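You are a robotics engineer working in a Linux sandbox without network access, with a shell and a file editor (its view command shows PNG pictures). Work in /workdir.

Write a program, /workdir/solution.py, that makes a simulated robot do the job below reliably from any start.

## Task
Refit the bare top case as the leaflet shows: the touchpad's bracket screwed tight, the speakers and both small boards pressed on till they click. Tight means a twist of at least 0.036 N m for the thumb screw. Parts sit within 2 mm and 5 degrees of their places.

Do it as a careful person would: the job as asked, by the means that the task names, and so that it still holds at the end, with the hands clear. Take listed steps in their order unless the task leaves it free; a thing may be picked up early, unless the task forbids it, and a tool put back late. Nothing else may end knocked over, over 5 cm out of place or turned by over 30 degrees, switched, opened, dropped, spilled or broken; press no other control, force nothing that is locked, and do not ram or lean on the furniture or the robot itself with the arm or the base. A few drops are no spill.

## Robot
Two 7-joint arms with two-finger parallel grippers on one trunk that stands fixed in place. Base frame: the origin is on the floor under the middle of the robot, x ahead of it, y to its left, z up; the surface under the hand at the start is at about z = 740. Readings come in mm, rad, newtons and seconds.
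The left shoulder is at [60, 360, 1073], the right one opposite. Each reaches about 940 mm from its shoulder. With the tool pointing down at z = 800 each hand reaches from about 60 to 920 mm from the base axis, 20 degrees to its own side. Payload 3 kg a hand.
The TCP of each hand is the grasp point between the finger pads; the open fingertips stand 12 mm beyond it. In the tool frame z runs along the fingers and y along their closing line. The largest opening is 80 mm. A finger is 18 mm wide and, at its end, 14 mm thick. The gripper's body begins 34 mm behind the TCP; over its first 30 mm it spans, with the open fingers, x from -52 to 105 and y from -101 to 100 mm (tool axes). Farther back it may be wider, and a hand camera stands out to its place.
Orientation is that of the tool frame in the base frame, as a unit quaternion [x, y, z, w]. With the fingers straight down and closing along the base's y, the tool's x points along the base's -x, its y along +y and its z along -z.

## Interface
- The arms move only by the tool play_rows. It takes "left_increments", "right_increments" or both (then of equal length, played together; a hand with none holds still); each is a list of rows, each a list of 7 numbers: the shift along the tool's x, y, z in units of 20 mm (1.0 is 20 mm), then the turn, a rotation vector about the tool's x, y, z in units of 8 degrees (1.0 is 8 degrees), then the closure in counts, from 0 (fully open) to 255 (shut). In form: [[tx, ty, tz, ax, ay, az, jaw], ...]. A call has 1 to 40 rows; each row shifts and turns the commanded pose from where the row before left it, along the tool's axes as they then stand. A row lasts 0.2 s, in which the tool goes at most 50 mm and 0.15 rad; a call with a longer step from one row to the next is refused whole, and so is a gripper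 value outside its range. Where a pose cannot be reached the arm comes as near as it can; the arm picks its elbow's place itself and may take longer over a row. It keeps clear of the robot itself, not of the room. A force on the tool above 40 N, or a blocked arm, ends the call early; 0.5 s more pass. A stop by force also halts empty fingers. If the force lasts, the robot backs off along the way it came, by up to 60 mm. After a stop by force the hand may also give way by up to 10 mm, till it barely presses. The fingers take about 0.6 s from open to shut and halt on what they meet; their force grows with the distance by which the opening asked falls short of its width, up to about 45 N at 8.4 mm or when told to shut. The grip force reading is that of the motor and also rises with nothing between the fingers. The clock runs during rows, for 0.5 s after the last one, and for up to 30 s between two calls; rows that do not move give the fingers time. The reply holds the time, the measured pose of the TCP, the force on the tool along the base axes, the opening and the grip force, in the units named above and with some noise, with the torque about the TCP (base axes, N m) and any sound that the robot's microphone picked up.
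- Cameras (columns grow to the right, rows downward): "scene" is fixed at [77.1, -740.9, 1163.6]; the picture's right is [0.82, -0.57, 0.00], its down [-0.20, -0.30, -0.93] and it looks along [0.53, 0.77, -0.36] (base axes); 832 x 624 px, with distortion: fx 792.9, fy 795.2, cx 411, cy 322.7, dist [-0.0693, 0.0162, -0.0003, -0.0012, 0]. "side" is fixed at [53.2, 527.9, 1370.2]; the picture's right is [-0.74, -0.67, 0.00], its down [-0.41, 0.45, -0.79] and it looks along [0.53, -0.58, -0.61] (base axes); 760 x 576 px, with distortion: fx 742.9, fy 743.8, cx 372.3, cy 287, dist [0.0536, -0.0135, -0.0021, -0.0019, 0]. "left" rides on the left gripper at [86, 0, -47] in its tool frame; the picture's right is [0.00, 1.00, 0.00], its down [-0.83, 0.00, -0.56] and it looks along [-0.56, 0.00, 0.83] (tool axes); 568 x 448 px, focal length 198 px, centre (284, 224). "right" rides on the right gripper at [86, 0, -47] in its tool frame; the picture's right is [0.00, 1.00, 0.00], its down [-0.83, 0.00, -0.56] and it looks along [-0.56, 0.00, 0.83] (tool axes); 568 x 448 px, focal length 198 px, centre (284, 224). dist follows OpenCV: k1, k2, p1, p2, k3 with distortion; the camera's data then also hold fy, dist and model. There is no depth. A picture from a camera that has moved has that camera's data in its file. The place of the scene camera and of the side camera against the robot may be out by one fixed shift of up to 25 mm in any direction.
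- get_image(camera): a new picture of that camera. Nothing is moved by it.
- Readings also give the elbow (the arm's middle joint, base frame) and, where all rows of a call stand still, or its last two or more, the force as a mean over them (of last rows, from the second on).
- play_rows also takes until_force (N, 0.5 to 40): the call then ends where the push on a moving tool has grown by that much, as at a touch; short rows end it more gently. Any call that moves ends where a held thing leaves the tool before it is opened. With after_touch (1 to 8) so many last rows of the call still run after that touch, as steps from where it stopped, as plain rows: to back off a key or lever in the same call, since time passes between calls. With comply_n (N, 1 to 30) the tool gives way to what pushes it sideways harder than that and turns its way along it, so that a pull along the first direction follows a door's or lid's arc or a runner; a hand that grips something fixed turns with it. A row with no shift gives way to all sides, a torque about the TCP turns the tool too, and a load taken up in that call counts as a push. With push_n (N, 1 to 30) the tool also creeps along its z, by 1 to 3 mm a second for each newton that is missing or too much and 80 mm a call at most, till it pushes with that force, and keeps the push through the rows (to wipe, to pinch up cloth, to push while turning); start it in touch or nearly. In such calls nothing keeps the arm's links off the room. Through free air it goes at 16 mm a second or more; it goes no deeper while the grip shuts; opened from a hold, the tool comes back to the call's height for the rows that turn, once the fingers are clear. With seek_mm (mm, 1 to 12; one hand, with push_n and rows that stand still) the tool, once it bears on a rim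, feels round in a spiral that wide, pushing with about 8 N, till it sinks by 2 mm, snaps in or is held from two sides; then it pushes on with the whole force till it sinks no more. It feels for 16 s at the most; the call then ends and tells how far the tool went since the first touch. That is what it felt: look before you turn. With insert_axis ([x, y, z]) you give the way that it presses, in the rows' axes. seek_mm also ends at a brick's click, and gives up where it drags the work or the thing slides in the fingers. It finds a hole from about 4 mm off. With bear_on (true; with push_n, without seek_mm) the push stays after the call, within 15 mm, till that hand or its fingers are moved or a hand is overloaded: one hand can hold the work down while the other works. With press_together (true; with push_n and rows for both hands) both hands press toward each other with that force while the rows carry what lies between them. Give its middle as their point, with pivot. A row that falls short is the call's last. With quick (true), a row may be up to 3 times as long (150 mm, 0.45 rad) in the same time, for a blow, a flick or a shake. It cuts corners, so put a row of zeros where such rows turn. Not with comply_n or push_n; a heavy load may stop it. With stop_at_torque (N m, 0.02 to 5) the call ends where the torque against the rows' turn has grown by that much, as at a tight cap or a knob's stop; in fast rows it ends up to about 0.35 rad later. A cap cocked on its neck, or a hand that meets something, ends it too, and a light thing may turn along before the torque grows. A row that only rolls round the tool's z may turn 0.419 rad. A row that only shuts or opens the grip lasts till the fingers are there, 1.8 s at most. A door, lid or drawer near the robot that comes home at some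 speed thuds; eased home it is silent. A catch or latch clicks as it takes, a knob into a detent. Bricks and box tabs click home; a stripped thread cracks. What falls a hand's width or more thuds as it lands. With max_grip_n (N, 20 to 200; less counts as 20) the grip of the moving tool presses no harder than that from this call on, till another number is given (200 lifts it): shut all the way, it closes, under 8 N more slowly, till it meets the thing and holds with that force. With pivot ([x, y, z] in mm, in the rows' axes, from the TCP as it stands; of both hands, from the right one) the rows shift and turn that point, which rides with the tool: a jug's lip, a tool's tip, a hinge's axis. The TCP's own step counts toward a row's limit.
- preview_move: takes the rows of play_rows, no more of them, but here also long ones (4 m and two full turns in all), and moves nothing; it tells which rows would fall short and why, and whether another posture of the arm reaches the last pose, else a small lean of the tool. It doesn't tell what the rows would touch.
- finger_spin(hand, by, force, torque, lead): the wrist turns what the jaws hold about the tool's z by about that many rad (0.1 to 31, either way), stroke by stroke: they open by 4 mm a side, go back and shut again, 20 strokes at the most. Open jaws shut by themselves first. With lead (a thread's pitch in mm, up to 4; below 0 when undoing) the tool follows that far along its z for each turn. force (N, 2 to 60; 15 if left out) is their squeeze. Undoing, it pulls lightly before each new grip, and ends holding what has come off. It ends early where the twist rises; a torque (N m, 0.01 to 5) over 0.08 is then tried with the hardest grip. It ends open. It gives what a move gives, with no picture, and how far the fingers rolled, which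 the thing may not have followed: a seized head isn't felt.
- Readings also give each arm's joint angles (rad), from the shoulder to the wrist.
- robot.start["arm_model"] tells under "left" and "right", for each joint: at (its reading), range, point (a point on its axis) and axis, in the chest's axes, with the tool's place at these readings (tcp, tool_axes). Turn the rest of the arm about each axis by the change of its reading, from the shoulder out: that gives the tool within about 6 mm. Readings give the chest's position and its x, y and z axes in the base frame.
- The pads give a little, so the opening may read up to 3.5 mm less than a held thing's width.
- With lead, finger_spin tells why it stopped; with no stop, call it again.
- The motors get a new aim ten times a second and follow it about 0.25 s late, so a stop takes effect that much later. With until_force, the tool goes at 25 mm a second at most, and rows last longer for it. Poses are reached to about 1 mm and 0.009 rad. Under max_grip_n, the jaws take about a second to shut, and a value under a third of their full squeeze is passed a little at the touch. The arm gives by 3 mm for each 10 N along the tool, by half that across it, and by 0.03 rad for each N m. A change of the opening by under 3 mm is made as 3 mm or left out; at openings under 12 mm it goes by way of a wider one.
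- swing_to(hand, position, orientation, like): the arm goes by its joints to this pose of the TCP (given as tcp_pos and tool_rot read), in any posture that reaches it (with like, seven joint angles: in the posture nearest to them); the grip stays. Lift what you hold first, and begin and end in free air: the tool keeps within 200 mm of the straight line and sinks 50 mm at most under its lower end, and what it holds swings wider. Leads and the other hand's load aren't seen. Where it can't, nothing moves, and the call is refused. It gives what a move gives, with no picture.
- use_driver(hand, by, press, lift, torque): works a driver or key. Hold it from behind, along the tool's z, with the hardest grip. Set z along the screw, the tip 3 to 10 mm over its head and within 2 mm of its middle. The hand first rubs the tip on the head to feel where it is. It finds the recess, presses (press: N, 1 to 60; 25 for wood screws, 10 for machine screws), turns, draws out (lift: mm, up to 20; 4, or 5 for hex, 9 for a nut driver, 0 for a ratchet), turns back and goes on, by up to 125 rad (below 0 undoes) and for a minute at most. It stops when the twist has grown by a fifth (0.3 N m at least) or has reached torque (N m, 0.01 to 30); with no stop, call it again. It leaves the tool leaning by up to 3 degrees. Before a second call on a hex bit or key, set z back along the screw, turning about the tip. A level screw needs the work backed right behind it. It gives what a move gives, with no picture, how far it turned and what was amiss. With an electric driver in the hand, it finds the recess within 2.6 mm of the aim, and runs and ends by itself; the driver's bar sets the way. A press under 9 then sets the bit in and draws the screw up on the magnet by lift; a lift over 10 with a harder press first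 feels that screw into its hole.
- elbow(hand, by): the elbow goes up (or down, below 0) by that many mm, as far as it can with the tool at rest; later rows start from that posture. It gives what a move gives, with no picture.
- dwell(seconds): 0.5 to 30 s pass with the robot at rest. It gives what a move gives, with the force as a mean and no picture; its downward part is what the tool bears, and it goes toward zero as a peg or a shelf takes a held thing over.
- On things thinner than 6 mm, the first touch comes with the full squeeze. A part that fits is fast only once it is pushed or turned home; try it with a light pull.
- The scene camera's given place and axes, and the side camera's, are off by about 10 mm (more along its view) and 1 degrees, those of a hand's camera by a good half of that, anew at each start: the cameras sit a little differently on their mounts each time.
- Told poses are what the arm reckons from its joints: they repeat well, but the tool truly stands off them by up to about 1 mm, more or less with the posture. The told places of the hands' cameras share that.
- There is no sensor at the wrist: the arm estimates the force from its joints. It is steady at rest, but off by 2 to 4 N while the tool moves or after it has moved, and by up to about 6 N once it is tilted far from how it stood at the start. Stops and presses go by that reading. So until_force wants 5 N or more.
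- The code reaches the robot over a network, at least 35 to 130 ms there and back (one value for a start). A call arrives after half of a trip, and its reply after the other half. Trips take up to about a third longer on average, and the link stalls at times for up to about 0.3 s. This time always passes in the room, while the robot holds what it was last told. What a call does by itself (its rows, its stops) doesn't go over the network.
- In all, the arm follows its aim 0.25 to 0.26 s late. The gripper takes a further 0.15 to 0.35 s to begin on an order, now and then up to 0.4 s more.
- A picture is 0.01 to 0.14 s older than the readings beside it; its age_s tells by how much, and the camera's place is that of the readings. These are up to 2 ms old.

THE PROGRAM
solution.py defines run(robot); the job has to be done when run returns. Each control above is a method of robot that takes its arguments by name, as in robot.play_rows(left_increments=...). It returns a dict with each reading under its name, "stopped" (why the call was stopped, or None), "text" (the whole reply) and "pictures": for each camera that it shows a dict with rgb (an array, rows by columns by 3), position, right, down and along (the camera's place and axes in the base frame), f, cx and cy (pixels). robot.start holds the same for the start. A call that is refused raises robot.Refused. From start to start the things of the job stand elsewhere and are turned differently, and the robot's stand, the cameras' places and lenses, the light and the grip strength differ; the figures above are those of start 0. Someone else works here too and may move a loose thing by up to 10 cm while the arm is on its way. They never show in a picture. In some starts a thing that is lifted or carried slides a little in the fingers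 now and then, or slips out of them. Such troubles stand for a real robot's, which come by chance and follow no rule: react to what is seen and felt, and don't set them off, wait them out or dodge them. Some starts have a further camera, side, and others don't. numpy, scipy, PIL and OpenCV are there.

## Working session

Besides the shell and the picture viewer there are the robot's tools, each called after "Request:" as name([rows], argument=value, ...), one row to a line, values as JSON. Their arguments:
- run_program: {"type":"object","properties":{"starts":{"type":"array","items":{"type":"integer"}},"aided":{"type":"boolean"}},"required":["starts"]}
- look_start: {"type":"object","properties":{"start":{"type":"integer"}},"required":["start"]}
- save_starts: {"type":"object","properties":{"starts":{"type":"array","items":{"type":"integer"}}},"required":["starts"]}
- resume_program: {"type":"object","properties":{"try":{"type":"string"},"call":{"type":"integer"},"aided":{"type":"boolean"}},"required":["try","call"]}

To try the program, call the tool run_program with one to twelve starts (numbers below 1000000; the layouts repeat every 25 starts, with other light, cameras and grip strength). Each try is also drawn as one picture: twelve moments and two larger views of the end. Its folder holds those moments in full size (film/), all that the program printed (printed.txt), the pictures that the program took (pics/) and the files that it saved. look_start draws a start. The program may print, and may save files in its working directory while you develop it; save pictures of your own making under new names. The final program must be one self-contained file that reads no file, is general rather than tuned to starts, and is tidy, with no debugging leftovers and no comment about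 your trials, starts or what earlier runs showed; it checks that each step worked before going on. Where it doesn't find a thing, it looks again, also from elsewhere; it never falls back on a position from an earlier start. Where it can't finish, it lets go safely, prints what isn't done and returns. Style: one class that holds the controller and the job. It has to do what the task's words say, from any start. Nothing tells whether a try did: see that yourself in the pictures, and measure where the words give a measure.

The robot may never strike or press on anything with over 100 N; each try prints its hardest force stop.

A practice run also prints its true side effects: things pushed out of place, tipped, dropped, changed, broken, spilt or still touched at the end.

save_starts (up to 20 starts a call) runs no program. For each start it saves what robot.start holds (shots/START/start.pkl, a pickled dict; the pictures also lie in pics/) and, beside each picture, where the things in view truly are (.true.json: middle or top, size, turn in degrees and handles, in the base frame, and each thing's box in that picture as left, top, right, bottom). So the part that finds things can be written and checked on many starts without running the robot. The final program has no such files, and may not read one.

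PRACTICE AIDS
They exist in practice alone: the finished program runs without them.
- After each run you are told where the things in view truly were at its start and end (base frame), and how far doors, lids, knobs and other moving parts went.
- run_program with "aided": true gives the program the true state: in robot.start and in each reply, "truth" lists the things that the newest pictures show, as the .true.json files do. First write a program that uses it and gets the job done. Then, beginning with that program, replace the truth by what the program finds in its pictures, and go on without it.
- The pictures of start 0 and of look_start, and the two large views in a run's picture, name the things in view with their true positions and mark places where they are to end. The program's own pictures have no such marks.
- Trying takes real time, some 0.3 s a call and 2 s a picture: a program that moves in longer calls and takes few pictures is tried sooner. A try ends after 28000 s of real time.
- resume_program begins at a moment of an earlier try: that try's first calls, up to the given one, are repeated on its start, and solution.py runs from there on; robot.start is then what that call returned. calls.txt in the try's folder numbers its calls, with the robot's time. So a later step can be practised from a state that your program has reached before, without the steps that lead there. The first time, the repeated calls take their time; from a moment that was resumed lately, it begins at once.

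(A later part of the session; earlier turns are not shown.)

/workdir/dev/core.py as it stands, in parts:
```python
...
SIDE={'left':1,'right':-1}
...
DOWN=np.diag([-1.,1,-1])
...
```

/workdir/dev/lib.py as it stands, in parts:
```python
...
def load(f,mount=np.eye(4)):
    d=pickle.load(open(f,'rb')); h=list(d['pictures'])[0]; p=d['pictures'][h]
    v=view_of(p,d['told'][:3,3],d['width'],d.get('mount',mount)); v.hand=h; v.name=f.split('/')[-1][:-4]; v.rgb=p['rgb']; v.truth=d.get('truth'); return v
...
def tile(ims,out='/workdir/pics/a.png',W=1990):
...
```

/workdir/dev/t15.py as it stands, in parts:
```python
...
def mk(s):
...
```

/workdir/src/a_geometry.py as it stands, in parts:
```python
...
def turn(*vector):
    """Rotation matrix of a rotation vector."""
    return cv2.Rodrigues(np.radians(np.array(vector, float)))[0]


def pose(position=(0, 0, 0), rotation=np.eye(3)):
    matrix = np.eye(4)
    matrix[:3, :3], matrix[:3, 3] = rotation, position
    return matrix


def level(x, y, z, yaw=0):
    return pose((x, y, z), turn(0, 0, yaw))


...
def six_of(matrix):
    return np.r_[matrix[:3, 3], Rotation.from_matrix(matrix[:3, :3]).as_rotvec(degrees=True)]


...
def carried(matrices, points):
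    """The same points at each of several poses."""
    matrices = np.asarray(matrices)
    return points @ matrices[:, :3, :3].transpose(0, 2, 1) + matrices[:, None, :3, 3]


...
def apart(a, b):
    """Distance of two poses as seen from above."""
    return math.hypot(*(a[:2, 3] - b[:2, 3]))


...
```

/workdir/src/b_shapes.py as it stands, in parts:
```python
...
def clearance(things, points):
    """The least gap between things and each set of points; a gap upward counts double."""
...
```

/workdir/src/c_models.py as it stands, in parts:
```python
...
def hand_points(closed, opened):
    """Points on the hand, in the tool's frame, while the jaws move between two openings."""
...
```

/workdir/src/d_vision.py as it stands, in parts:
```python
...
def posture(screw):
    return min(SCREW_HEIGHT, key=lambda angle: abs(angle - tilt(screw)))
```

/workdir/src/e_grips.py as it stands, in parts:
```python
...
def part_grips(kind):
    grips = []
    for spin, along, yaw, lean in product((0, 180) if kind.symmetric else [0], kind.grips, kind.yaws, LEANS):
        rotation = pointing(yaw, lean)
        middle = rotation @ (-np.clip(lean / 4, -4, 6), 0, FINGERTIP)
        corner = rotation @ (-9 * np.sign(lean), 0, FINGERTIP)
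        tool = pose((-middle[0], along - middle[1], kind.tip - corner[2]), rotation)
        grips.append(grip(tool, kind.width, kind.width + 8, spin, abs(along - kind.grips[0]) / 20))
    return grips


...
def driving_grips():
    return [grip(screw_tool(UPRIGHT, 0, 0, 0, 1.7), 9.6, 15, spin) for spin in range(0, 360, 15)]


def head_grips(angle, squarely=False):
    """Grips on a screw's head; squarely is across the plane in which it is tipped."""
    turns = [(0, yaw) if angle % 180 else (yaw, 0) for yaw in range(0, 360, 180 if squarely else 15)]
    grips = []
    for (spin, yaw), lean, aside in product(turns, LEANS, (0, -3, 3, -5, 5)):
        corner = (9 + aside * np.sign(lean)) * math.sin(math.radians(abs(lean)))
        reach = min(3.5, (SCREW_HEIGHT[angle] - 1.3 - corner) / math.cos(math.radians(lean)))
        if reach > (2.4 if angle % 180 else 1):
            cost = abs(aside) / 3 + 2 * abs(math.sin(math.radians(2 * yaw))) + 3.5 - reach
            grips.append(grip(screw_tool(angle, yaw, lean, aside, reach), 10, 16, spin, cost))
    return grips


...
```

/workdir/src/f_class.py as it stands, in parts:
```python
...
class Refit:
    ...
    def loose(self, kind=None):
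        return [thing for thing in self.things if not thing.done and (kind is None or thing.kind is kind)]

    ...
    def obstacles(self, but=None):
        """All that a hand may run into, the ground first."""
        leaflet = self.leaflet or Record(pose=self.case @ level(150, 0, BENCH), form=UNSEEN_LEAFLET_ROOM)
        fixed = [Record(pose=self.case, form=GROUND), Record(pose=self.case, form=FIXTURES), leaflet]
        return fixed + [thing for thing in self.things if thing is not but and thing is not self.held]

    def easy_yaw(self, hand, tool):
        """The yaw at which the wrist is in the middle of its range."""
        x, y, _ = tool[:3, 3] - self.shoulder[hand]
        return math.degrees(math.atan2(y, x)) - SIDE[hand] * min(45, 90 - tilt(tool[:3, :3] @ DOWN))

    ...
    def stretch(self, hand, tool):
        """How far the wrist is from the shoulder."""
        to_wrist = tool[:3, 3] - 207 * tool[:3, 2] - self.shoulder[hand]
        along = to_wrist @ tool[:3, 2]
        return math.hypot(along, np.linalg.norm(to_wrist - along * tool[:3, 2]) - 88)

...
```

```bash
            elif is_low:
                self.jaws(hand, min(max(self.opening[hand], self.width(hand) + 7), WIDE))
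                self.withdraw(hand)

    # ------------------------------------------------------------ moving

    def parking(self, hand):
        return pose((400, 430 * SIDE[hand], 980), pointing(-20 * SIDE[hand]))

    def is_parked(self, hand):
        return apart(self.aim[hand], self.parking(hand)) < 20

    def travel(self, hand, goal):
        """Take a hand to a pose, with the other one out of its way."""
        if not self.is_parked(OTHER[hand]):
            self.cross(OTHER[hand], self.parking(OTHER[hand]))
        self.cross(hand, goal)

    def cross(self, hand, goal):
        """Take a hand to a pose by the lowest way that is clear."""
        start, obstacles = self.aim[hand], self.obstacles()
        points = hand_points(*sorted((self.width(hand), max(self.opening[hand], self.width(hand)))))
        laden = self.held and self.held.hand == hand
        if laden:
            points = np.vstack([points, moved(inverse(self.held.grip.tool), underside(self.held.form))])
        routes = [[start, goal]]
        for back, height in product((0, 90), (50, 70, 100, 150, 200)):
            a, b = (raised(end, max(0, self.case[2, 3] + height - end[2, 3])) for end in (start, goal))
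            routes.append([start, a, shifted(a, (-back, 0, 0)), shifted(b, (-back, 0, 0)), b, goal])
        wanted, tried = min(20, clearance(obstacles, carried([start, goal], points)).min() - 1), []
        for route in routes:
            tools = [tool for a, b in zip(route, route[1:]) for tool in self.path(hand, a, b, 15)]
            tried.append((route, clearance(obstacles, carried(tools, points)).min()))
            if tried[-1][1] >= wanted:
                break
        route, _ = best_of(tried)
        self.move(hand, *[b for a, b in zip(route, route[1:]) if not np.allclose(a, b)], goal, speed=30 if laden else 45)
        self.resume(hand)

    def path(self, hand, start, goal, speed):
        """Poses from one to another, a row apart, that keep the wrist within its range and end gently."""
        ends = []
        for tool in (start, goal):
            yaw = self.yaw(hand, tool)
            ends.append(np.r_[tool[:3, 3], yaw, six_of(pose(rotation=turn(0, 0, -yaw) @ tool[:3, :3] @ DOWN))[3:]])
        change = ends[1] - ends[0]
        rows = max(np.linalg.norm(change[:3]) / speed, np.linalg.norm(change[3:]) / 7.8)
        count = math.ceil(rows - 0.3)
        shares = np.minimum(np.arange(1, count + 2) / (count + 0.3), 1)
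        return [pose(at[:3], turn(0, 0, at[3]) @ turn(*at[4:]) @ DOWN) for at in ends[0] + np.outer(shares, change)]

    def move(self, hand, *goals, speed=45, **options):
        tools = [tool for a, b in zip((self.aim[hand], *goals), goals) for tool in self.path(hand, a, b, speed)]
        if self.play(hand, [(tool, self.opening[hand]) for tool in tools], **options) and not options:
            raise RuntimeError(f"the {hand} arm was stopped: {self.reading['stopped']}")

    def settle(self, hand, goal, lever=0):
        """Go to a pose and correct what the arm falls short; with a lever, also its turn about the vertical."""
        self.move(hand, goal, speed=10)
        for _ in range(5):
            told = self.told(hand)
            shift, swing = goal[:3, 3] - told[:3, 3], (lever > 0) * heading(goal @ inverse(told))
            if np.linalg.norm(shift * (1, 1, 0.4)) < 0.22 and lever * math.radians(abs(swing)) < 0.3:
                break
            aim = self.aim[hand]
            self.move(hand, pose(aim[:3, 3] + 0.7 * shift, turn(0, 0, 0.7 * swing) @ aim[:3, :3]), speed=10)

    def feel(self, hand, shift, force=6, speed=2.5):
        """Shift a hand until the force on it has grown by so much; tells whether it did."""
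        start, direction = self.aim[hand], np.divide(shift, np.linalg.norm(shift))
        self.move(hand, shifted(start, shift), speed=speed, until_force=force)
        if self.reading["stopped"]:
            self.aim[hand] = shifted(start, direction * (direction @ (self.told(hand) - start)[:3, 3]))
        return bool(self.reading["stopped"])

    def push(self, hand, force, **options):
        self.play(hand, [(self.aim[hand], self.opening[hand])] * 8, push_n=force, insert_axis=list(-self.aim[hand][2, :3]), **options)
        self.aim[hand] = pose(self.told(hand)[:3, 3], self.aim[hand][:3, :3])

    def jaws(self, hand, opening):
        self.play(hand, [(self.aim[hand], opening)] * 3)

    def resume(self, hand):
        """Go on from where a hand is, if that is clearly not where it was sent."""
        aim, told = self.aim[hand], self.told(hand)
        error = six_of(inverse(aim) @ told)
        if np.linalg.norm(error[3:]) > 1.5:
            self.aim[hand] = told
        elif np.linalg.norm(error[:3]) > 1.5:
            self.aim[hand] = pose(told[:3, 3], aim[:3, :3])

    def play(self, hand, steps, **options):
        """Play a row for each pose and opening; tells whether the robot stopped early."""
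        for first in range(0, len(steps), 40):
            rows, aim = [], self.aim[hand]
            for tool, opening in steps[first:first + 40]:
                step = six_of(inverse(aim) @ tool) / (20, 20, 20, 8, 8, 8)
                rows.append(step.round(6).tolist() + [round(255 * (1 - opening / WIDE))])
                aim = tool
            self.note(self.robot.play_rows(**{f"{hand}_increments": rows}, **options))
            self.aim[hand], self.opening[hand] = self.told(hand) if self.reading["stopped"] else aim, opening
            self.check_load()
            if self.reading["stopped"]:
                return True
        return False

    def check_load(self):
        thing = self.held
        if thing and not self.holds(thing.hand, thing.grip):
            below = self.told(thing.hand) @ inverse(thing.grip.tool)
            self.held, thing.pose = None, level(*below[:2, 3], self.case[2, 3], heading(below))
            raise RuntimeError("it has slipped out of the fingers")

    def note(self, reading):
        self.reading = reading
        self.clicks += reading["text"].count("snap")

    def holds(self, hand, grasp):
        return 0.75 * grasp.width - 1 < self.width(hand) < grasp.width + 2.5

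    def width(self, hand):
        return self.reading[f"{hand}_grip_width"]

    def told(self, hand):
        return pose(self.reading[f"{hand}_tcp_pos"], Rotation.from_quat(self.reading[f"{hand}_tool_rot"]).as_matrix())


def run(robot):
    Refit(robot).run()
E
sed -i 's/^import math$/import math\nfrom contextlib import suppress/' src/a_geometry.py
sed -i 's/^FINGERTIP = 12.3$/FINGERTIP = 12.3\nLEANS = (0, -8, -15, 10, 20, 30, 38)/' src/c_models.py
sed -i "s/for f in ('a_geometry','b_shapes','c_models','d_vision')/for f in ('a_geometry','b_shapes','c_models','d_vision','e_grips','f_class')/" dev/lib.py
cat > dev/t15.py <<'E'
from t11 import *
def mk(s):
    st=pickle.load(open(f'/workdir/shots/{s}/start.pkl','rb')); r=Refit(Record(start=st)); r.case=casec(s); TT=things(s)
    for t in TT:
        if t['name'] in N:
            k=N[t['name']]; r.add(k,level(*t['centre'][:2],t['foot_top_z'][0] if not t['tilt'] else t['centre'][2]-7.5,t['yaw']+90))
        if t['name']=='thumb screw':
            a={45:46}.get(t['tilt'],t['tilt']); g=surface(r.floors(),np.array(t['centre'][:2],float))
            r.add(THUMB_SCREW,level(*t['centre'][:2],g+SCREW_HEIGHT[a],t['yaw'])@tipped(a))
    r.leaflet=Record(pose=r.case@level(185,0,BENCH),form=LEAFLET_ROOM)
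    return r
def d(r,p,T):
    if not p: return 'NONE'
    G=T.pose@p.grip.spin@p.grip.tool
    return f"{p.hand[0]}{p.cost:.0f}/L{tilt(G[:3,:3]@DOWN):.0f}"
def go(r,part,seat):
    o=''
    for _ in range(3):
        p=r.plan(part,part_grips(part.kind),[(r.case@seat,0)])
        if p: part.pose=r.case@seat; part.done=True; return o+d(r,p,part)
        p=r.plan(part,part_grips(part.kind),r.free_places(part,0)); o+='>'+d(r,p,part)+'>'
        if not p: return o
        part.pose=p.target
    return o+'FAIL'
def aside(r,sc):
    a=posture(sc.pose)
    if a in(90,180) and (p:=r.plan(sc,shank_grips(a))): o='H'+d(r,p,sc); sc.pose=r.free_places(sc,0)[0][0]; return o
    if a==46 and (p:=r.plan(sc,head_grips(a,True),r.free_places(sc,0))): o='U'+d(r,p,sc); sc.pose=p.target; return o
    p=r.plan(sc,head_grips(a),r.free_places(sc,a)); o='A'+d(r,p,sc)
    sc.pose=p.target if p else r.free_places(sc,a)[0][0]
    return o
if __name__=='__main__':
  for s in map(int,sys.argv[1:]):
    r=mk(s); o=[]; t0=time.time()
    for sc in r.loose(THUMB_SCREW):
        x,y=(inverse(r.case)@sc.pose)[:2,3]
        if -105<x<5 and abs(y)<89: o.append(aside(r,sc))
    for n,k,seat in STEPS_BEFORE_SCREWS: o.append(n[:2]+':'+go(r,r.part_for(k,level(*seat)),level(*seat)))
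    for h in HOLES:
        hole=level(*h,SCREW_STARTED); sc=r.screw_for(hole); t='S:'
        for _ in range(4):
            p=posture(sc.pose)==0 and r.plan(sc,driving_grips(),[(r.case@hole,0)])
            if p: t+=d(r,p,sc); break
            t+=aside(r,sc)+'>'
        else: t+='FAIL'
        sc.pose=r.case@hole; sc.done=True; o.append(t)
    for n,k,seat in STEPS_AFTER_SCREWS: o.append(n[:3]+':'+go(r,r.part_for(k,level(*seat)),level(*seat)))
    print(s,' '.join(o),round(time.time()-t0),flush=True)
E
cd dev && (python t15.py $(seq 0 2 24) > /tmp/a.txt & python t15.py $(seq 1 2 24) > /tmp/b.txt; wait); cat /tmp/a.txt /tmp/b.txt | sort -n
```

```text
0 ANONE Ar4/L0 Ar2/L0 to:l2/L0 br:r3/L0 S:l3/L0 S:Ar1/L0>Ar1/L0>Ar1/L0>Ar1/L0>FAIL S:r3/L0 S:Ar1/L0>Ar1/L0>Ar1/L0>Ar1/L0>FAIL lef:r3/L0 rig:l3/L0 pow:r2/L0 por:r2/L0 sup:r1/L0 6
1 ANONE ANONE to:r2/L0 br:l3/L0 S:Hr3/L0>l3/L0 S:Al1/L0>Ar1/L0>Ar1/L0>Ar1/L0>FAIL S:r3/L0 S:Ar1/L0>Ar1/L0>Ar1/L0>Ar1/L0>FAIL lef:l3/L0 rig:l3/L0 pow:r2/L0 por:r2/L0 sup:r1/L0 5
2 to:l7/L15 br:l3/L0 S:l3/L0 S:Ar1/L0>Ar1/L0>Ar1/L0>Ar1/L0>FAIL S:r3/L0 S:Ar1/L0>Ar1/L0>Ar1/L0>Ar1/L0>FAIL lef:l3/L0 rig:l3/L0 pow:r6/L8 por:r2/L0 sup:r7/L0 5
3 to:l2/L0 br:l3/L0 S:l3/L0 S:Ar1/L0>Al1/L0>Al1/L0>Al1/L0>FAIL S:r3/L0 S:Ar1/L0>Al1/L0>Al1/L0>Al1/L0>FAIL lef:l3/L0 rig:r3/L0 pow:r2/L0 por:r2/L0 sup:r1/L0 4
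4 to:l1/L0 br:l4/L0 S:l3/L0 S:Ar1/L0>Ar1/L0>Ar1/L0>Ar1/L0>FAIL S:r3/L0 S:ANONE>Hl3/L0>Ar1/L0>Ar1/L0>FAIL lef:l3/L0 rig:r6/L0 pow:r8/L15 por:r2/L0 sup:>r2/L0>>r2/L0>>r2/L0>FAIL 3
5 Al1/L0 Ar2/L0 to:l1/L0 br:l3/L0 S:l3/L0 S:Al1/L0>Al1/L0>Al1/L0>Al1/L0>FAIL S:r3/L0 S:Ar1/L0>Al1/L0>Al1/L0>Al1/L0>FAIL lef:l3/L0 rig:l3/L0 pow:r2/L0 por:r2/L0 sup:r1/L0 6
6 to:l2/L0 br:l3/L0 S:l4/L0 S:Ar1/L0>Ar1/L0>Ar1/L0>Ar1/L0>FAIL S:r3/L0 S:Ar1/L0>Ar1/L0>Ar1/L0>Ar1/L0>FAIL lef:l3/L0 rig:l3/L0 pow:l4/L0 por:r2/L0 sup:l1/L0 4
7 to:l1/L0 br:l3/L0 S:l4/L0 S:Ar1/L0>Al1/L0>Al1/L0>Al1/L0>FAIL S:l3/L0 S:Ar1/L0>Al1/L0>Al1/L0>Al1/L0>FAIL lef:l4/L0 rig:l3/L0 pow:l2/L0 por:r2/L0 sup:l1/L0 4
8 to:l2/L0 br:l3/L0 S:l3/L0 S:Hl1/L0>Al1/L0>Al1/L0>Al1/L0>FAIL S:r3/L0 S:Ar5/L0>Hr3/L0>Al1/L0>Al1/L0>FAIL lef:l3/L0 rig:r3/L0 pow:r2/L0 por:r2/L0 sup:r1/L0 3
9 Al3/L0 to:l1/L0 br:l3/L0 S:l3/L0 S:Ar5/L8>Ar1/L0>Ar1/L0>Ar1/L0>FAIL S:r3/L0 S:Ar1/L0>Ar1/L0>Ar1/L0>Ar1/L0>FAIL lef:l3/L0 rig:l3/L0 pow:l4/L0 por:r2/L0 sup:l1/L0 5
10 to:l2/L0 br:l3/L0 S:Ar5/L0>Hr3/L0>l3/L0 S:Ar1/L0>Ar1/L0>Ar1/L0>Ar1/L0>FAIL S:Ar9/L0>Hl3/L0>l3/L0 S:Ar9/L0>Hl3/L0>Ar1/L0>Ar1/L0>FAIL lef:l3/L0 rig:l3/L0 pow:l4/L0 por:r2/L0 sup:l1/L0 5
11 to:r4/L8 br:l3/L0 S:Hr1/L0>r3/L0 S:Ar1/L0>Ar1/L0>Ar1/L0>Ar1/L0>FAIL S:r3/L0 S:Ar5/L0>Ar1/L0>Ar1/L0>Ar1/L0>FAIL lef:r3/L0 rig:r3/L0 pow:r2/L0 por:r2/L0 sup:r1/L0 5
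12 to:l2/L0 br:l3/L0 S:l3/L0 S:Ar4/L0>Ar1/L0>Ar1/L0>Ar1/L0>FAIL S:r3/L0 S:Ar1/L0>Ar1/L0>Ar1/L0>Ar1/L0>FAIL lef:l3/L0 rig:l3/L0 pow:r2/L0 por:r2/L0 sup:r1/L0 4
13 to:l1/L0 br:l3/L0 S:l3/L0 S:Al1/L0>Al1/L0>Al1/L0>Al1/L0>FAIL S:r3/L0 S:Ar1/L0>Al1/L0>Al1/L0>Al1/L0>FAIL lef:r3/L0 rig:l3/L0 pow:r2/L0 por:r2/L0 sup:r1/L0 4
14 Al1/L0 to:l1/L0 br:l3/L0 S:l3/L0 S:Al1/L0>Al1/L0>Al1/L0>Al1/L0>FAIL S:Ar5/L8>l3/L0 S:Ar1/L0>Al1/L0>Al1/L0>Al1/L0>FAIL lef:l4/L0 rig:l3/L0 pow:l2/L0 por:r2/L0 sup:l1/L0 5
15 Al7/L0 to:l1/L0 br:l3/L0 S:Hl3/L0>l3/L0 S:Al1/L0>Al1/L0>Al1/L0>Al1/L0>FAIL S:r4/L0 S:Ar1/L0>Ar1/L0>Ar1/L0>Ar1/L0>FAIL lef:l4/L0 rig:l3/L0 pow:l6/L8 por:r2/L0 sup:l1/L0 4
16 to:l7/L10 br:l3/L0 S:l3/L0 S:Ar1/L0>Ar1/L0>Ar1/L0>Ar1/L0>FAIL S:ANONE>l3/L0 S:ANONE>Ar1/L0>Ar1/L0>Ar1/L0>FAIL lef:l4/L0 rig:l3/L0 pow:>r1/L0>l2/L0 por:r2/L0 sup:l11/L15 4
17 to:l1/L0 br:l3/L0 S:l3/L0 S:Al1/L0>Al1/L0>Al1/L0>Al1/L0>FAIL S:Ar4/L0>l3/L0 S:Ar1/L0>Al1/L0>Al1/L0>Al1/L0>FAIL lef:l4/L0 rig:l3/L0 pow:l2/L0 por:r2/L0 sup:l1/L0 4
18 to:l2/L0 br:l3/L0 S:l3/L0 S:ANONE>Hl3/L0>Al1/L0>Al1/L0>FAIL S:Ar4/L0>Ul10/L0>r3/L0 S:Ar1/L0>Al1/L0>Al1/L0>Al1/L0>FAIL lef:l3/L0 rig:r3/L0 pow:r2/L0 por:r2/L0 sup:r1/L0 5
19 to:l5/L10 br:l3/L0 S:l3/L0 S:Al1/L0>Al1/L0>Al1/L0>Al1/L0>FAIL S:Ar14/L30>l3/L0 S:Ar1/L0>Ar1/L0>Ar1/L0>Ar1/L0>FAIL lef:l4/L0 rig:l3/L0 pow:>r1/L0>l2/L0 por:r4/L0 sup:l7/L8 4
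20 to:l1/L0 br:l3/L0 S:l3/L0 S:Ar7/L0>Ar1/L0>Ar1/L0>Ar1/L0>FAIL S:r3/L0 S:Al1/L0>Al1/L0>Al1/L0>Al1/L0>FAIL lef:l3/L0 rig:l3/L0 pow:>r1/L0>l2/L0 por:r2/L0 sup:l4/L0 4
21 to:r1/L0 br:l3/L0 S:Ar4/L0>l3/L0 S:Hl1/L0>Ar1/L0>Ar1/L0>Ar1/L0>FAIL S:r3/L0 S:Ar1/L0>Ar1/L0>Ar1/L0>Ar1/L0>FAIL lef:r3/L0 rig:l3/L0 pow:r2/L0 por:r2/L0 sup:r1/L0 4
22 to:>NONE> br:l3/L0 S:l3/L0 S:Al1/L0>Al1/L0>Al1/L0>Al1/L0>FAIL S:Hr1/L0>r3/L0 S:Ar1/L0>Ar1/L0>Ar1/L0>Ar1/L0>FAIL lef:l3/L0 rig:l3/L0 pow:r6/L8 por:r2/L0 sup:r7/L0 5
23 Ar3/L0 to:l2/L0 br:l3/L0 S:l3/L0 S:Al1/L0>Ar1/L0>Ar1/L0>Ar1/L0>FAIL S:r3/L0 S:Ar1/L0>Ar1/L0>Ar1/L0>Ar1/L0>FAIL lef:r3/L0 rig:l3/L0 pow:r2/L0 por:r2/L0 sup:r1/L0 4
24 ANONE Al4/L0 to:r2/L0 br:r3/L0 S:r3/L0 S:Al1/L0>Al1/L0>Al1/L0>Al1/L0>FAIL S:r3/L0 S:Ar1/L0>Ar1/L0>Ar1/L0>Ar1/L0>FAIL lef:r3/L0 rig:l3/L0 pow:r2/L0 por:r2/L0 sup:r1/L0 6
```

```bash
cd /workdir && python - <<'E'
s=open('src/e_grips.py').read()
s=s.replace("9.6, 15, spin)","9.6, 14, spin)")
s=s.replace('''        reach = min(3.5, (SCREW_HEIGHT[angle] - 1.3 - corner) / math.cos(math.radians(lean)))
        if reach > (2.4 if angle % 180 else 1):
            cost = abs(aside) / 3 + 2 * abs(math.sin(math.radians(2 * yaw))) + 3.5 - reach
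''','''        reach = min(most, (SCREW_HEIGHT[angle] - 1.3 - corner) / math.cos(math.radians(lean)))
        if reach > most - 1.1:
            cost = abs(aside) / 3 + 2 * abs(math.sin(math.radians(2 * yaw))) + most - reach
''')
s=s.replace('''    grips = []
    for (spin, yaw), lean''','''    grips, most = [], 3.5 if angle % 180 else 2
    for (spin, yaw), lean''')
open('src/e_grips.py','w').write(s)
E
cd dev && cat > t16.py <<'E'
from t15 import *
def show(r,T,grips,at=None):
    out=[]
    for h in SIDE:
        for g in grips:
            G=(T.pose@g.spin if at is None else at)@g.tool; P=carried([G],hand_points(g.width,g.opening))
            gaps=[clearance([o],P)[0] for o in r.obstacles(T)]
            out.append((max(r.stretch(h,G)-707,0)+max(abs(r.yaw(h,G)-r.easy_yaw(h,G))-152,0)+max(1-min(gaps),0),h,round(r.stretch(h,G)),round(r.yaw(h,G)-r.easy_yaw(h,G)),round(r.yaw(h,G)),round(six_of(pose(rotation=turn(0,0,-r.yaw(h,G))@G[:3,:3]@DOWN))[4]),np.round(gaps[:3]+[min(gaps[3:])],1)))
    for o in sorted(out,key=lambda o:o[0])[:4]: print('   ',round(o[0],1),*o[1:])
def sc(r,x,y): return min(r.loose(THUMB_SCREW),key=lambda t:apart(t.pose,r.case@level(x,y,0)))
for s,x,y in((16,145,-293),(16,86,-174),(4,99,-398),(18,-76,-115),(1,-65,33)):
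    r=mk(s); T=sc(r,x,y); print(s,x,y); show(r,T,head_grips(posture(T.pose)))
r=mk(22); T=r.loose(TOUCHPAD)[0]; print(22); show(r,T,part_grips(TOUCHPAD))
r=mk(4); T=r.loose(BAR)[0]; print(4); show(r,T,part_grips(BAR),r.case@level(45.95,0,1))
E
python t16.py; grep -h "stretch" /workdir/runs/007_start4/printed.txt | awk '{print}' | sort -k1,1 | grep -E "stretch (70|71)" | cut -c1-170 | head
```

```text
16 145 -293
    1.0 right 703 126 180 38 [ 7.3 -0.  40.  13.2]
    1.9 right 703 141 195 38 [ 4.3 -0.9 40.  39.9]
    2.6 right 702 126 180 38 [ 4.9 -1.6 40.  13.4]
    2.6 right 708 111 165 38 [ 4.3 -0.9 22.5 23. ]
16 86 -174
    1.4 right 706 153 216 20 [ 8.1  0.9 33.6 40. ]
    1.4 right 684 153 216 30 [ 5.9  0.9 40.  27.7]
    1.6 right 685 153 216 30 [ 7.9  0.7 40.  28.8]
    1.6 right 682 138 201 30 [ 7.9 -0.6 40.  28.8]
4 99 -398
    10.7 right 709 -93 -53 -15 [-7.8 16.1 40.  10.3]
    11.3 right 705 -3 37 -15 [-10.3  18.   40.   35.1]
    12.3 right 702 -78 -38 -15 [-11.3  20.   40.   15.2]
    12.8 right 699 -18 22 -15 [-11.8  13.8  40.   35.1]
18 -76 -115
    1.1 left 566 102 14 -15 [ 2.6 -0.1 40.  40. ]
    1.1 right 440 -59 14 -15 [ 2.6 -0.1 40.  40. ]
    1.2 left 607 102 14 10 [ 2.6 -0.2 40.  40. ]
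    1.2 right 511 -60 14 10 [ 2.6 -0.2 40.  40. ]
1 -65 33
    5.6 left 602 -148 -226 -8 [-4.6 -1.4 40.  32.7]
    5.6 right 586 55 134 -8 [-4.6 -1.4 40.  32.7]
    5.6 left 610 32 -46 10 [-4.6 -1.3 40.  35.6]
    5.6 right 587 -125 -46 10 [-4.6 -1.3 40.  35.6]
22
    0.5 right 708 147 220 38 [21.  14.6 24.5 40. ]
    7.6 left 715 -73 -140 38 [21.  14.6 24.5 40. ]
    9.9 left 716 17 -50 -15 [21.  14.6  0.6 40. ]
    11.3 left 705 -163 -230 20 [21.  14.6  5.5 40. ]
4
    3.3 right 704 -155 -90 38 [ 5.8 16.  28.  40. ]
    3.3 right 704 -155 -90 38 [ 5.8 16.  28.  40. ]
    3.5 right 707 -155 -90 30 [ 5.8 16.  38.  40. ]
    3.5 right 707 -155 -90 30 [ 5.8 16.  38.  40. ]
left [716. -10. 884.] rel yaw 74 stretch 715 err [-0.5  0.4 -1. ] [0.  0.1 0. ] [0.408, 1.154, 0.18, 0.695, -0.038, 1.532, 0.506] 38.1 None
right [ 844. -426.  785.] rel yaw 25 stretch 704 err [ 0.8 -0.5  0. ] [ 0.  -0.3  0.1] [-0.182, 1.21, 0.19, 0.888, -0.202, 1.056, -1.155] 29.7 None
right [ 846. -388.  785.] rel yaw 22 stretch 703 err [ 0.2 -0.6  0.7] [ 0.  -0.3  0.1] [-0.136, 1.204, 0.194, 0.897, -0.208, 1.052, -1.105] 28.3 None
right [ 846. -388.  825.] rel yaw 22 stretch 700 err [ 0.5 -0.4 -0.4] [ 0.  -0.3  0.3] [-0.143, 1.127, 0.201, 0.934, -0.204, 1.093, -1.105] 27.1 None
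```

```bash
cd /workdir/dev && cat > t17.py <<'E'
from lib import *
a=cv2.imread('/workdir/runs/012_start8/h1s.png'); b=cv2.imread('/workdir/runs/012_start8/h1a.png'); c=cv2.imread('/workdir/runs/012_start8/h1A.png')
st=pickle.load(open('/workdir/shots/0/start.pkl','rb'))
d=st['pictures']['side']['rgb'][:200,150:620,::-1]
tile([cv2.resize(a,None,fx=1.4,fy=1.4),cv2.resize(b[::-1,::-1],None,fx=1.4,fy=1.4),cv2.resize(d,None,fx=2.4,fy=2.4,interpolation=cv2.INTER_CUBIC),cv2.resize(c[::-1,::-1],None,fx=1.2,fy=1.2)])
E
python t17.py
```

```text
(no output)
```

View /workdir/pics/a.png

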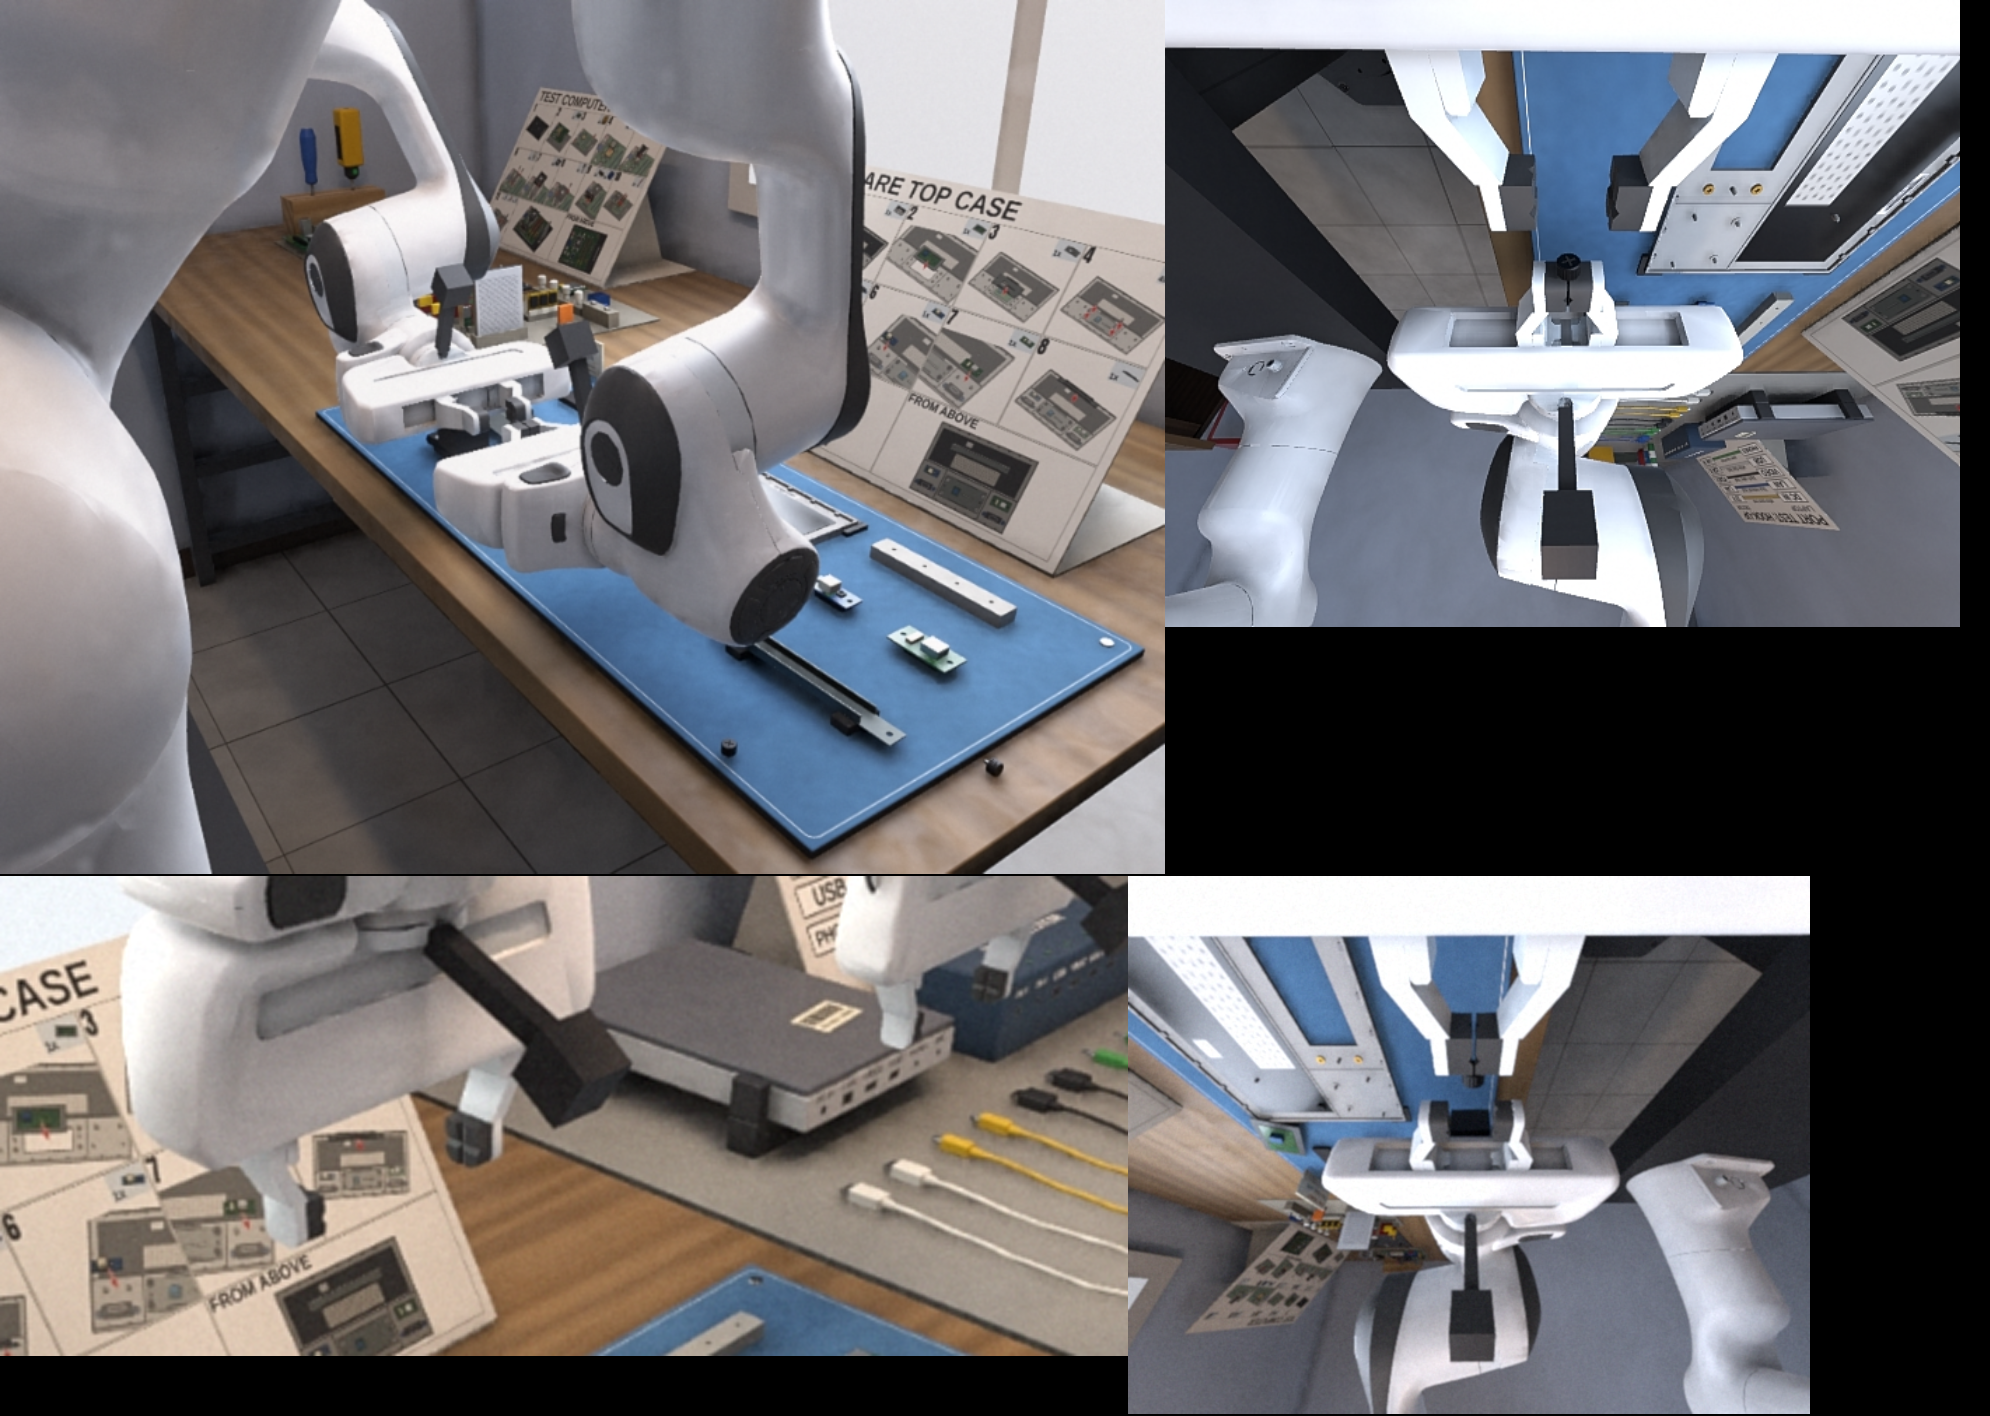

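```bash
cd /workdir; ls -la src dev; wc -l src/*; cat src/a_geometry.py
```

```text
dev:
total 212
drwxr-xr-x 2 agent agent  4096 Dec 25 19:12 .
drwxr-xr-x 8 agent agent  4096 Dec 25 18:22 ..
-rw-r--r-- 1 agent agent  2007 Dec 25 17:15 ba.pkl
-rw-r--r-- 1 agent agent  3634 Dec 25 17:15 ba.py
-rw-r--r-- 1 agent agent 12974 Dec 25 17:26 ba2.pkl
-rw-r--r-- 1 agent agent  3614 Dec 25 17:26 ba2.py
-rw-r--r-- 1 agent agent  1977 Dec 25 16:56 base.py
-rw-r--r-- 1 agent agent  2509 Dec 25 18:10 cal.pkl
-rw-r--r-- 1 agent agent  4395 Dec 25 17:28 core.py
-rw-r--r-- 1 agent agent  1888 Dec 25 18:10 dims.py
-rw-r--r-- 1 agent agent  1515 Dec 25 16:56 e1.py
-rw-r--r-- 1 agent agent  2259 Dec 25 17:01 e2.py
-rw-r--r-- 1 agent agent  1928 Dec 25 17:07 e3.py
-rw-r--r-- 1 agent agent  4454 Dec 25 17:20 e4.py
-rw-r--r-- 1 agent agent  2490 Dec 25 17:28 e5.py
-rw-r--r-- 1 agent agent  1363 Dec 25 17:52 e6.py
-rw-r--r-- 1 agent agent  4862 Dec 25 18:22 e7.py
-rw-r--r-- 1 agent agent  1550 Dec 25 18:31 e8.py
-rw-r--r-- 1 agent agent  3831 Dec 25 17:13 geo.py
-rw-r--r-- 1 agent agent  1343 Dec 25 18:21 ik.py
-rw-r--r-- 1 agent agent  1876 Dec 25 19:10 lib.py
-rw-r--r-- 1 agent agent  4634 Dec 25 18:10 lib_old.py
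-rw-r--r-- 1 agent agent   458 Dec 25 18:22 mk7.py
-rw-r--r-- 1 agent agent  2195 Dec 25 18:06 models.py
-rw-r--r-- 1 agent agent   698 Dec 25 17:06 mont.py
-rw-r--r-- 1 agent agent   500 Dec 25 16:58 rect.py
-rw-r--r-- 1 agent agent   799 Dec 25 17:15 show.py
-rw-r--r-- 1 agent agent  1376 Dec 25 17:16 show2.py
-rw-r--r-- 1 agent agent   736 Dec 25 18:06 t1.py
-rw-r--r-- 1 agent agent   906 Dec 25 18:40 t10.py
-rw-r--r-- 1 agent agent  1301 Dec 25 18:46 t11.py
-rw-r--r-- 1 agent agent  1054 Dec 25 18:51 t12.py
-rw-r--r-- 1 agent agent   347 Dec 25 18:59 t13.py
-rw-r--r-- 1 agent agent  1356 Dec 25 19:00 t14.py
-rw-r--r-- 1 agent agent  2399 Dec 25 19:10 t15.py
-rw-r--r-- 1 agent agent  1064 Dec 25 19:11 t16.py
-rw-r--r-- 1 agent agent   466 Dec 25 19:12 t17.py
-rw-r--r-- 1 agent agent   629 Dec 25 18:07 t2.py
-rw-r--r-- 1 agent agent  2166 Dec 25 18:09 t3.py
-rw-r--r-- 1 agent agent  1105 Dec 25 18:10 t4.py
-rw-r--r-- 1 agent agent   863 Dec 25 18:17 t5.py
-rw-r--r-- 1 agent agent  1454 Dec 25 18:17 t6.py
-rw-r--r-- 1 agent agent  2081 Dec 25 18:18 t7.py
-rw-r--r-- 1 agent agent   925 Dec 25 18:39 t8.py
-rw-r--r-- 1 agent agent  1276 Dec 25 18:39 t9.py
-rw-r--r-- 1 agent agent   746 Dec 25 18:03 v1.py

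src:
total 84
drwxr-xr-x 2 agent agent  4096 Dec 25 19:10 .
drwxr-xr-x 8 agent agent  4096 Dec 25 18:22 ..
-rw-r--r-- 1 agent agent  2229 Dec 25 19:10 a_geometry.py
-rw-r--r-- 1 agent agent  6375 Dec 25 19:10 b_shapes.py
-rw-r--r-- 1 agent agent  7546 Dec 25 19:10 c_models.py
-rw-r--r-- 1 agent agent 16173 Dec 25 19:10 d_vision.py
-rw-r--r-- 1 agent agent  2373 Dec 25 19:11 e_grips.py
-rw-r--r-- 1 agent agent 36741 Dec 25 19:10 f_class.py
   89 src/a_geometry.py
  138 src/b_shapes.py
  118 src/c_models.py
  307 src/d_vision.py
   48 src/e_grips.py
  709 src/f_class.py
 1409 total
"""Refit a laptop's top case with two arms, guided by the cameras on their hands."""
import math
from contextlib import suppress
from functools import partial
from itertools import product
from types import SimpleNamespace as Record

import cv2
import numpy as np
from scipy import fft
from scipy.optimize import least_squares
from scipy.spatial.transform import Rotation


# ---------------------------------------------------------------- poses (mm, degrees)

def turn(*vector):
    """Rotation matrix of a rotation vector."""
    return cv2.Rodrigues(np.radians(np.array(vector, float)))[0]


def pose(position=(0, 0, 0), rotation=np.eye(3)):
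    matrix = np.eye(4)
    matrix[:3, :3], matrix[:3, 3] = rotation, position
    return matrix


def level(x, y, z, yaw=0):
    return pose((x, y, z), turn(0, 0, yaw))


def tipped(angle):
    return pose(rotation=turn(0, angle, 0))


def nudge(six):
    """Pose of a shift and a rotation vector."""
    return pose(six[:3], turn(*six[3:6]))


def six_of(matrix):
    return np.r_[matrix[:3, 3], Rotation.from_matrix(matrix[:3, :3]).as_rotvec(degrees=True)]


def inverse(matrix):
    return pose(-matrix[:3, 3] @ matrix[:3, :3], matrix[:3, :3].T)


def moved(matrix, points):
    return np.asarray(points, float) @ matrix[:3, :3].T + matrix[:3, 3]


def carried(matrices, points):
    """The same points at each of several poses."""
    matrices = np.asarray(matrices)
    return points @ matrices[:, :3, :3].transpose(0, 2, 1) + matrices[:, None, :3, 3]


def shifted(matrix, shift):
    return pose(shift) @ matrix


def raised(matrix, height):
    return shifted(matrix, (0, 0, height))


def heading(matrix):
    return math.degrees(math.atan2(matrix[1, 0] - matrix[0, 1], matrix[0, 0] + matrix[1, 1]))


def tilt(matrix):
    return math.degrees(math.acos(np.clip(matrix[2, 2], -1, 1)))


def wrapped(angle, period=360):
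    return (angle + period / 2) % period - period / 2


def apart(a, b):
    """Distance of two poses as seen from above."""
    return math.hypot(*(a[:2, 3] - b[:2, 3]))


def around(matrix, radius):
    """The square area (x from, x to, y from, y to) about a pose."""
    x, y = matrix[:2, 3]
    return x - radius, x + radius, y - radius, y + radius
```

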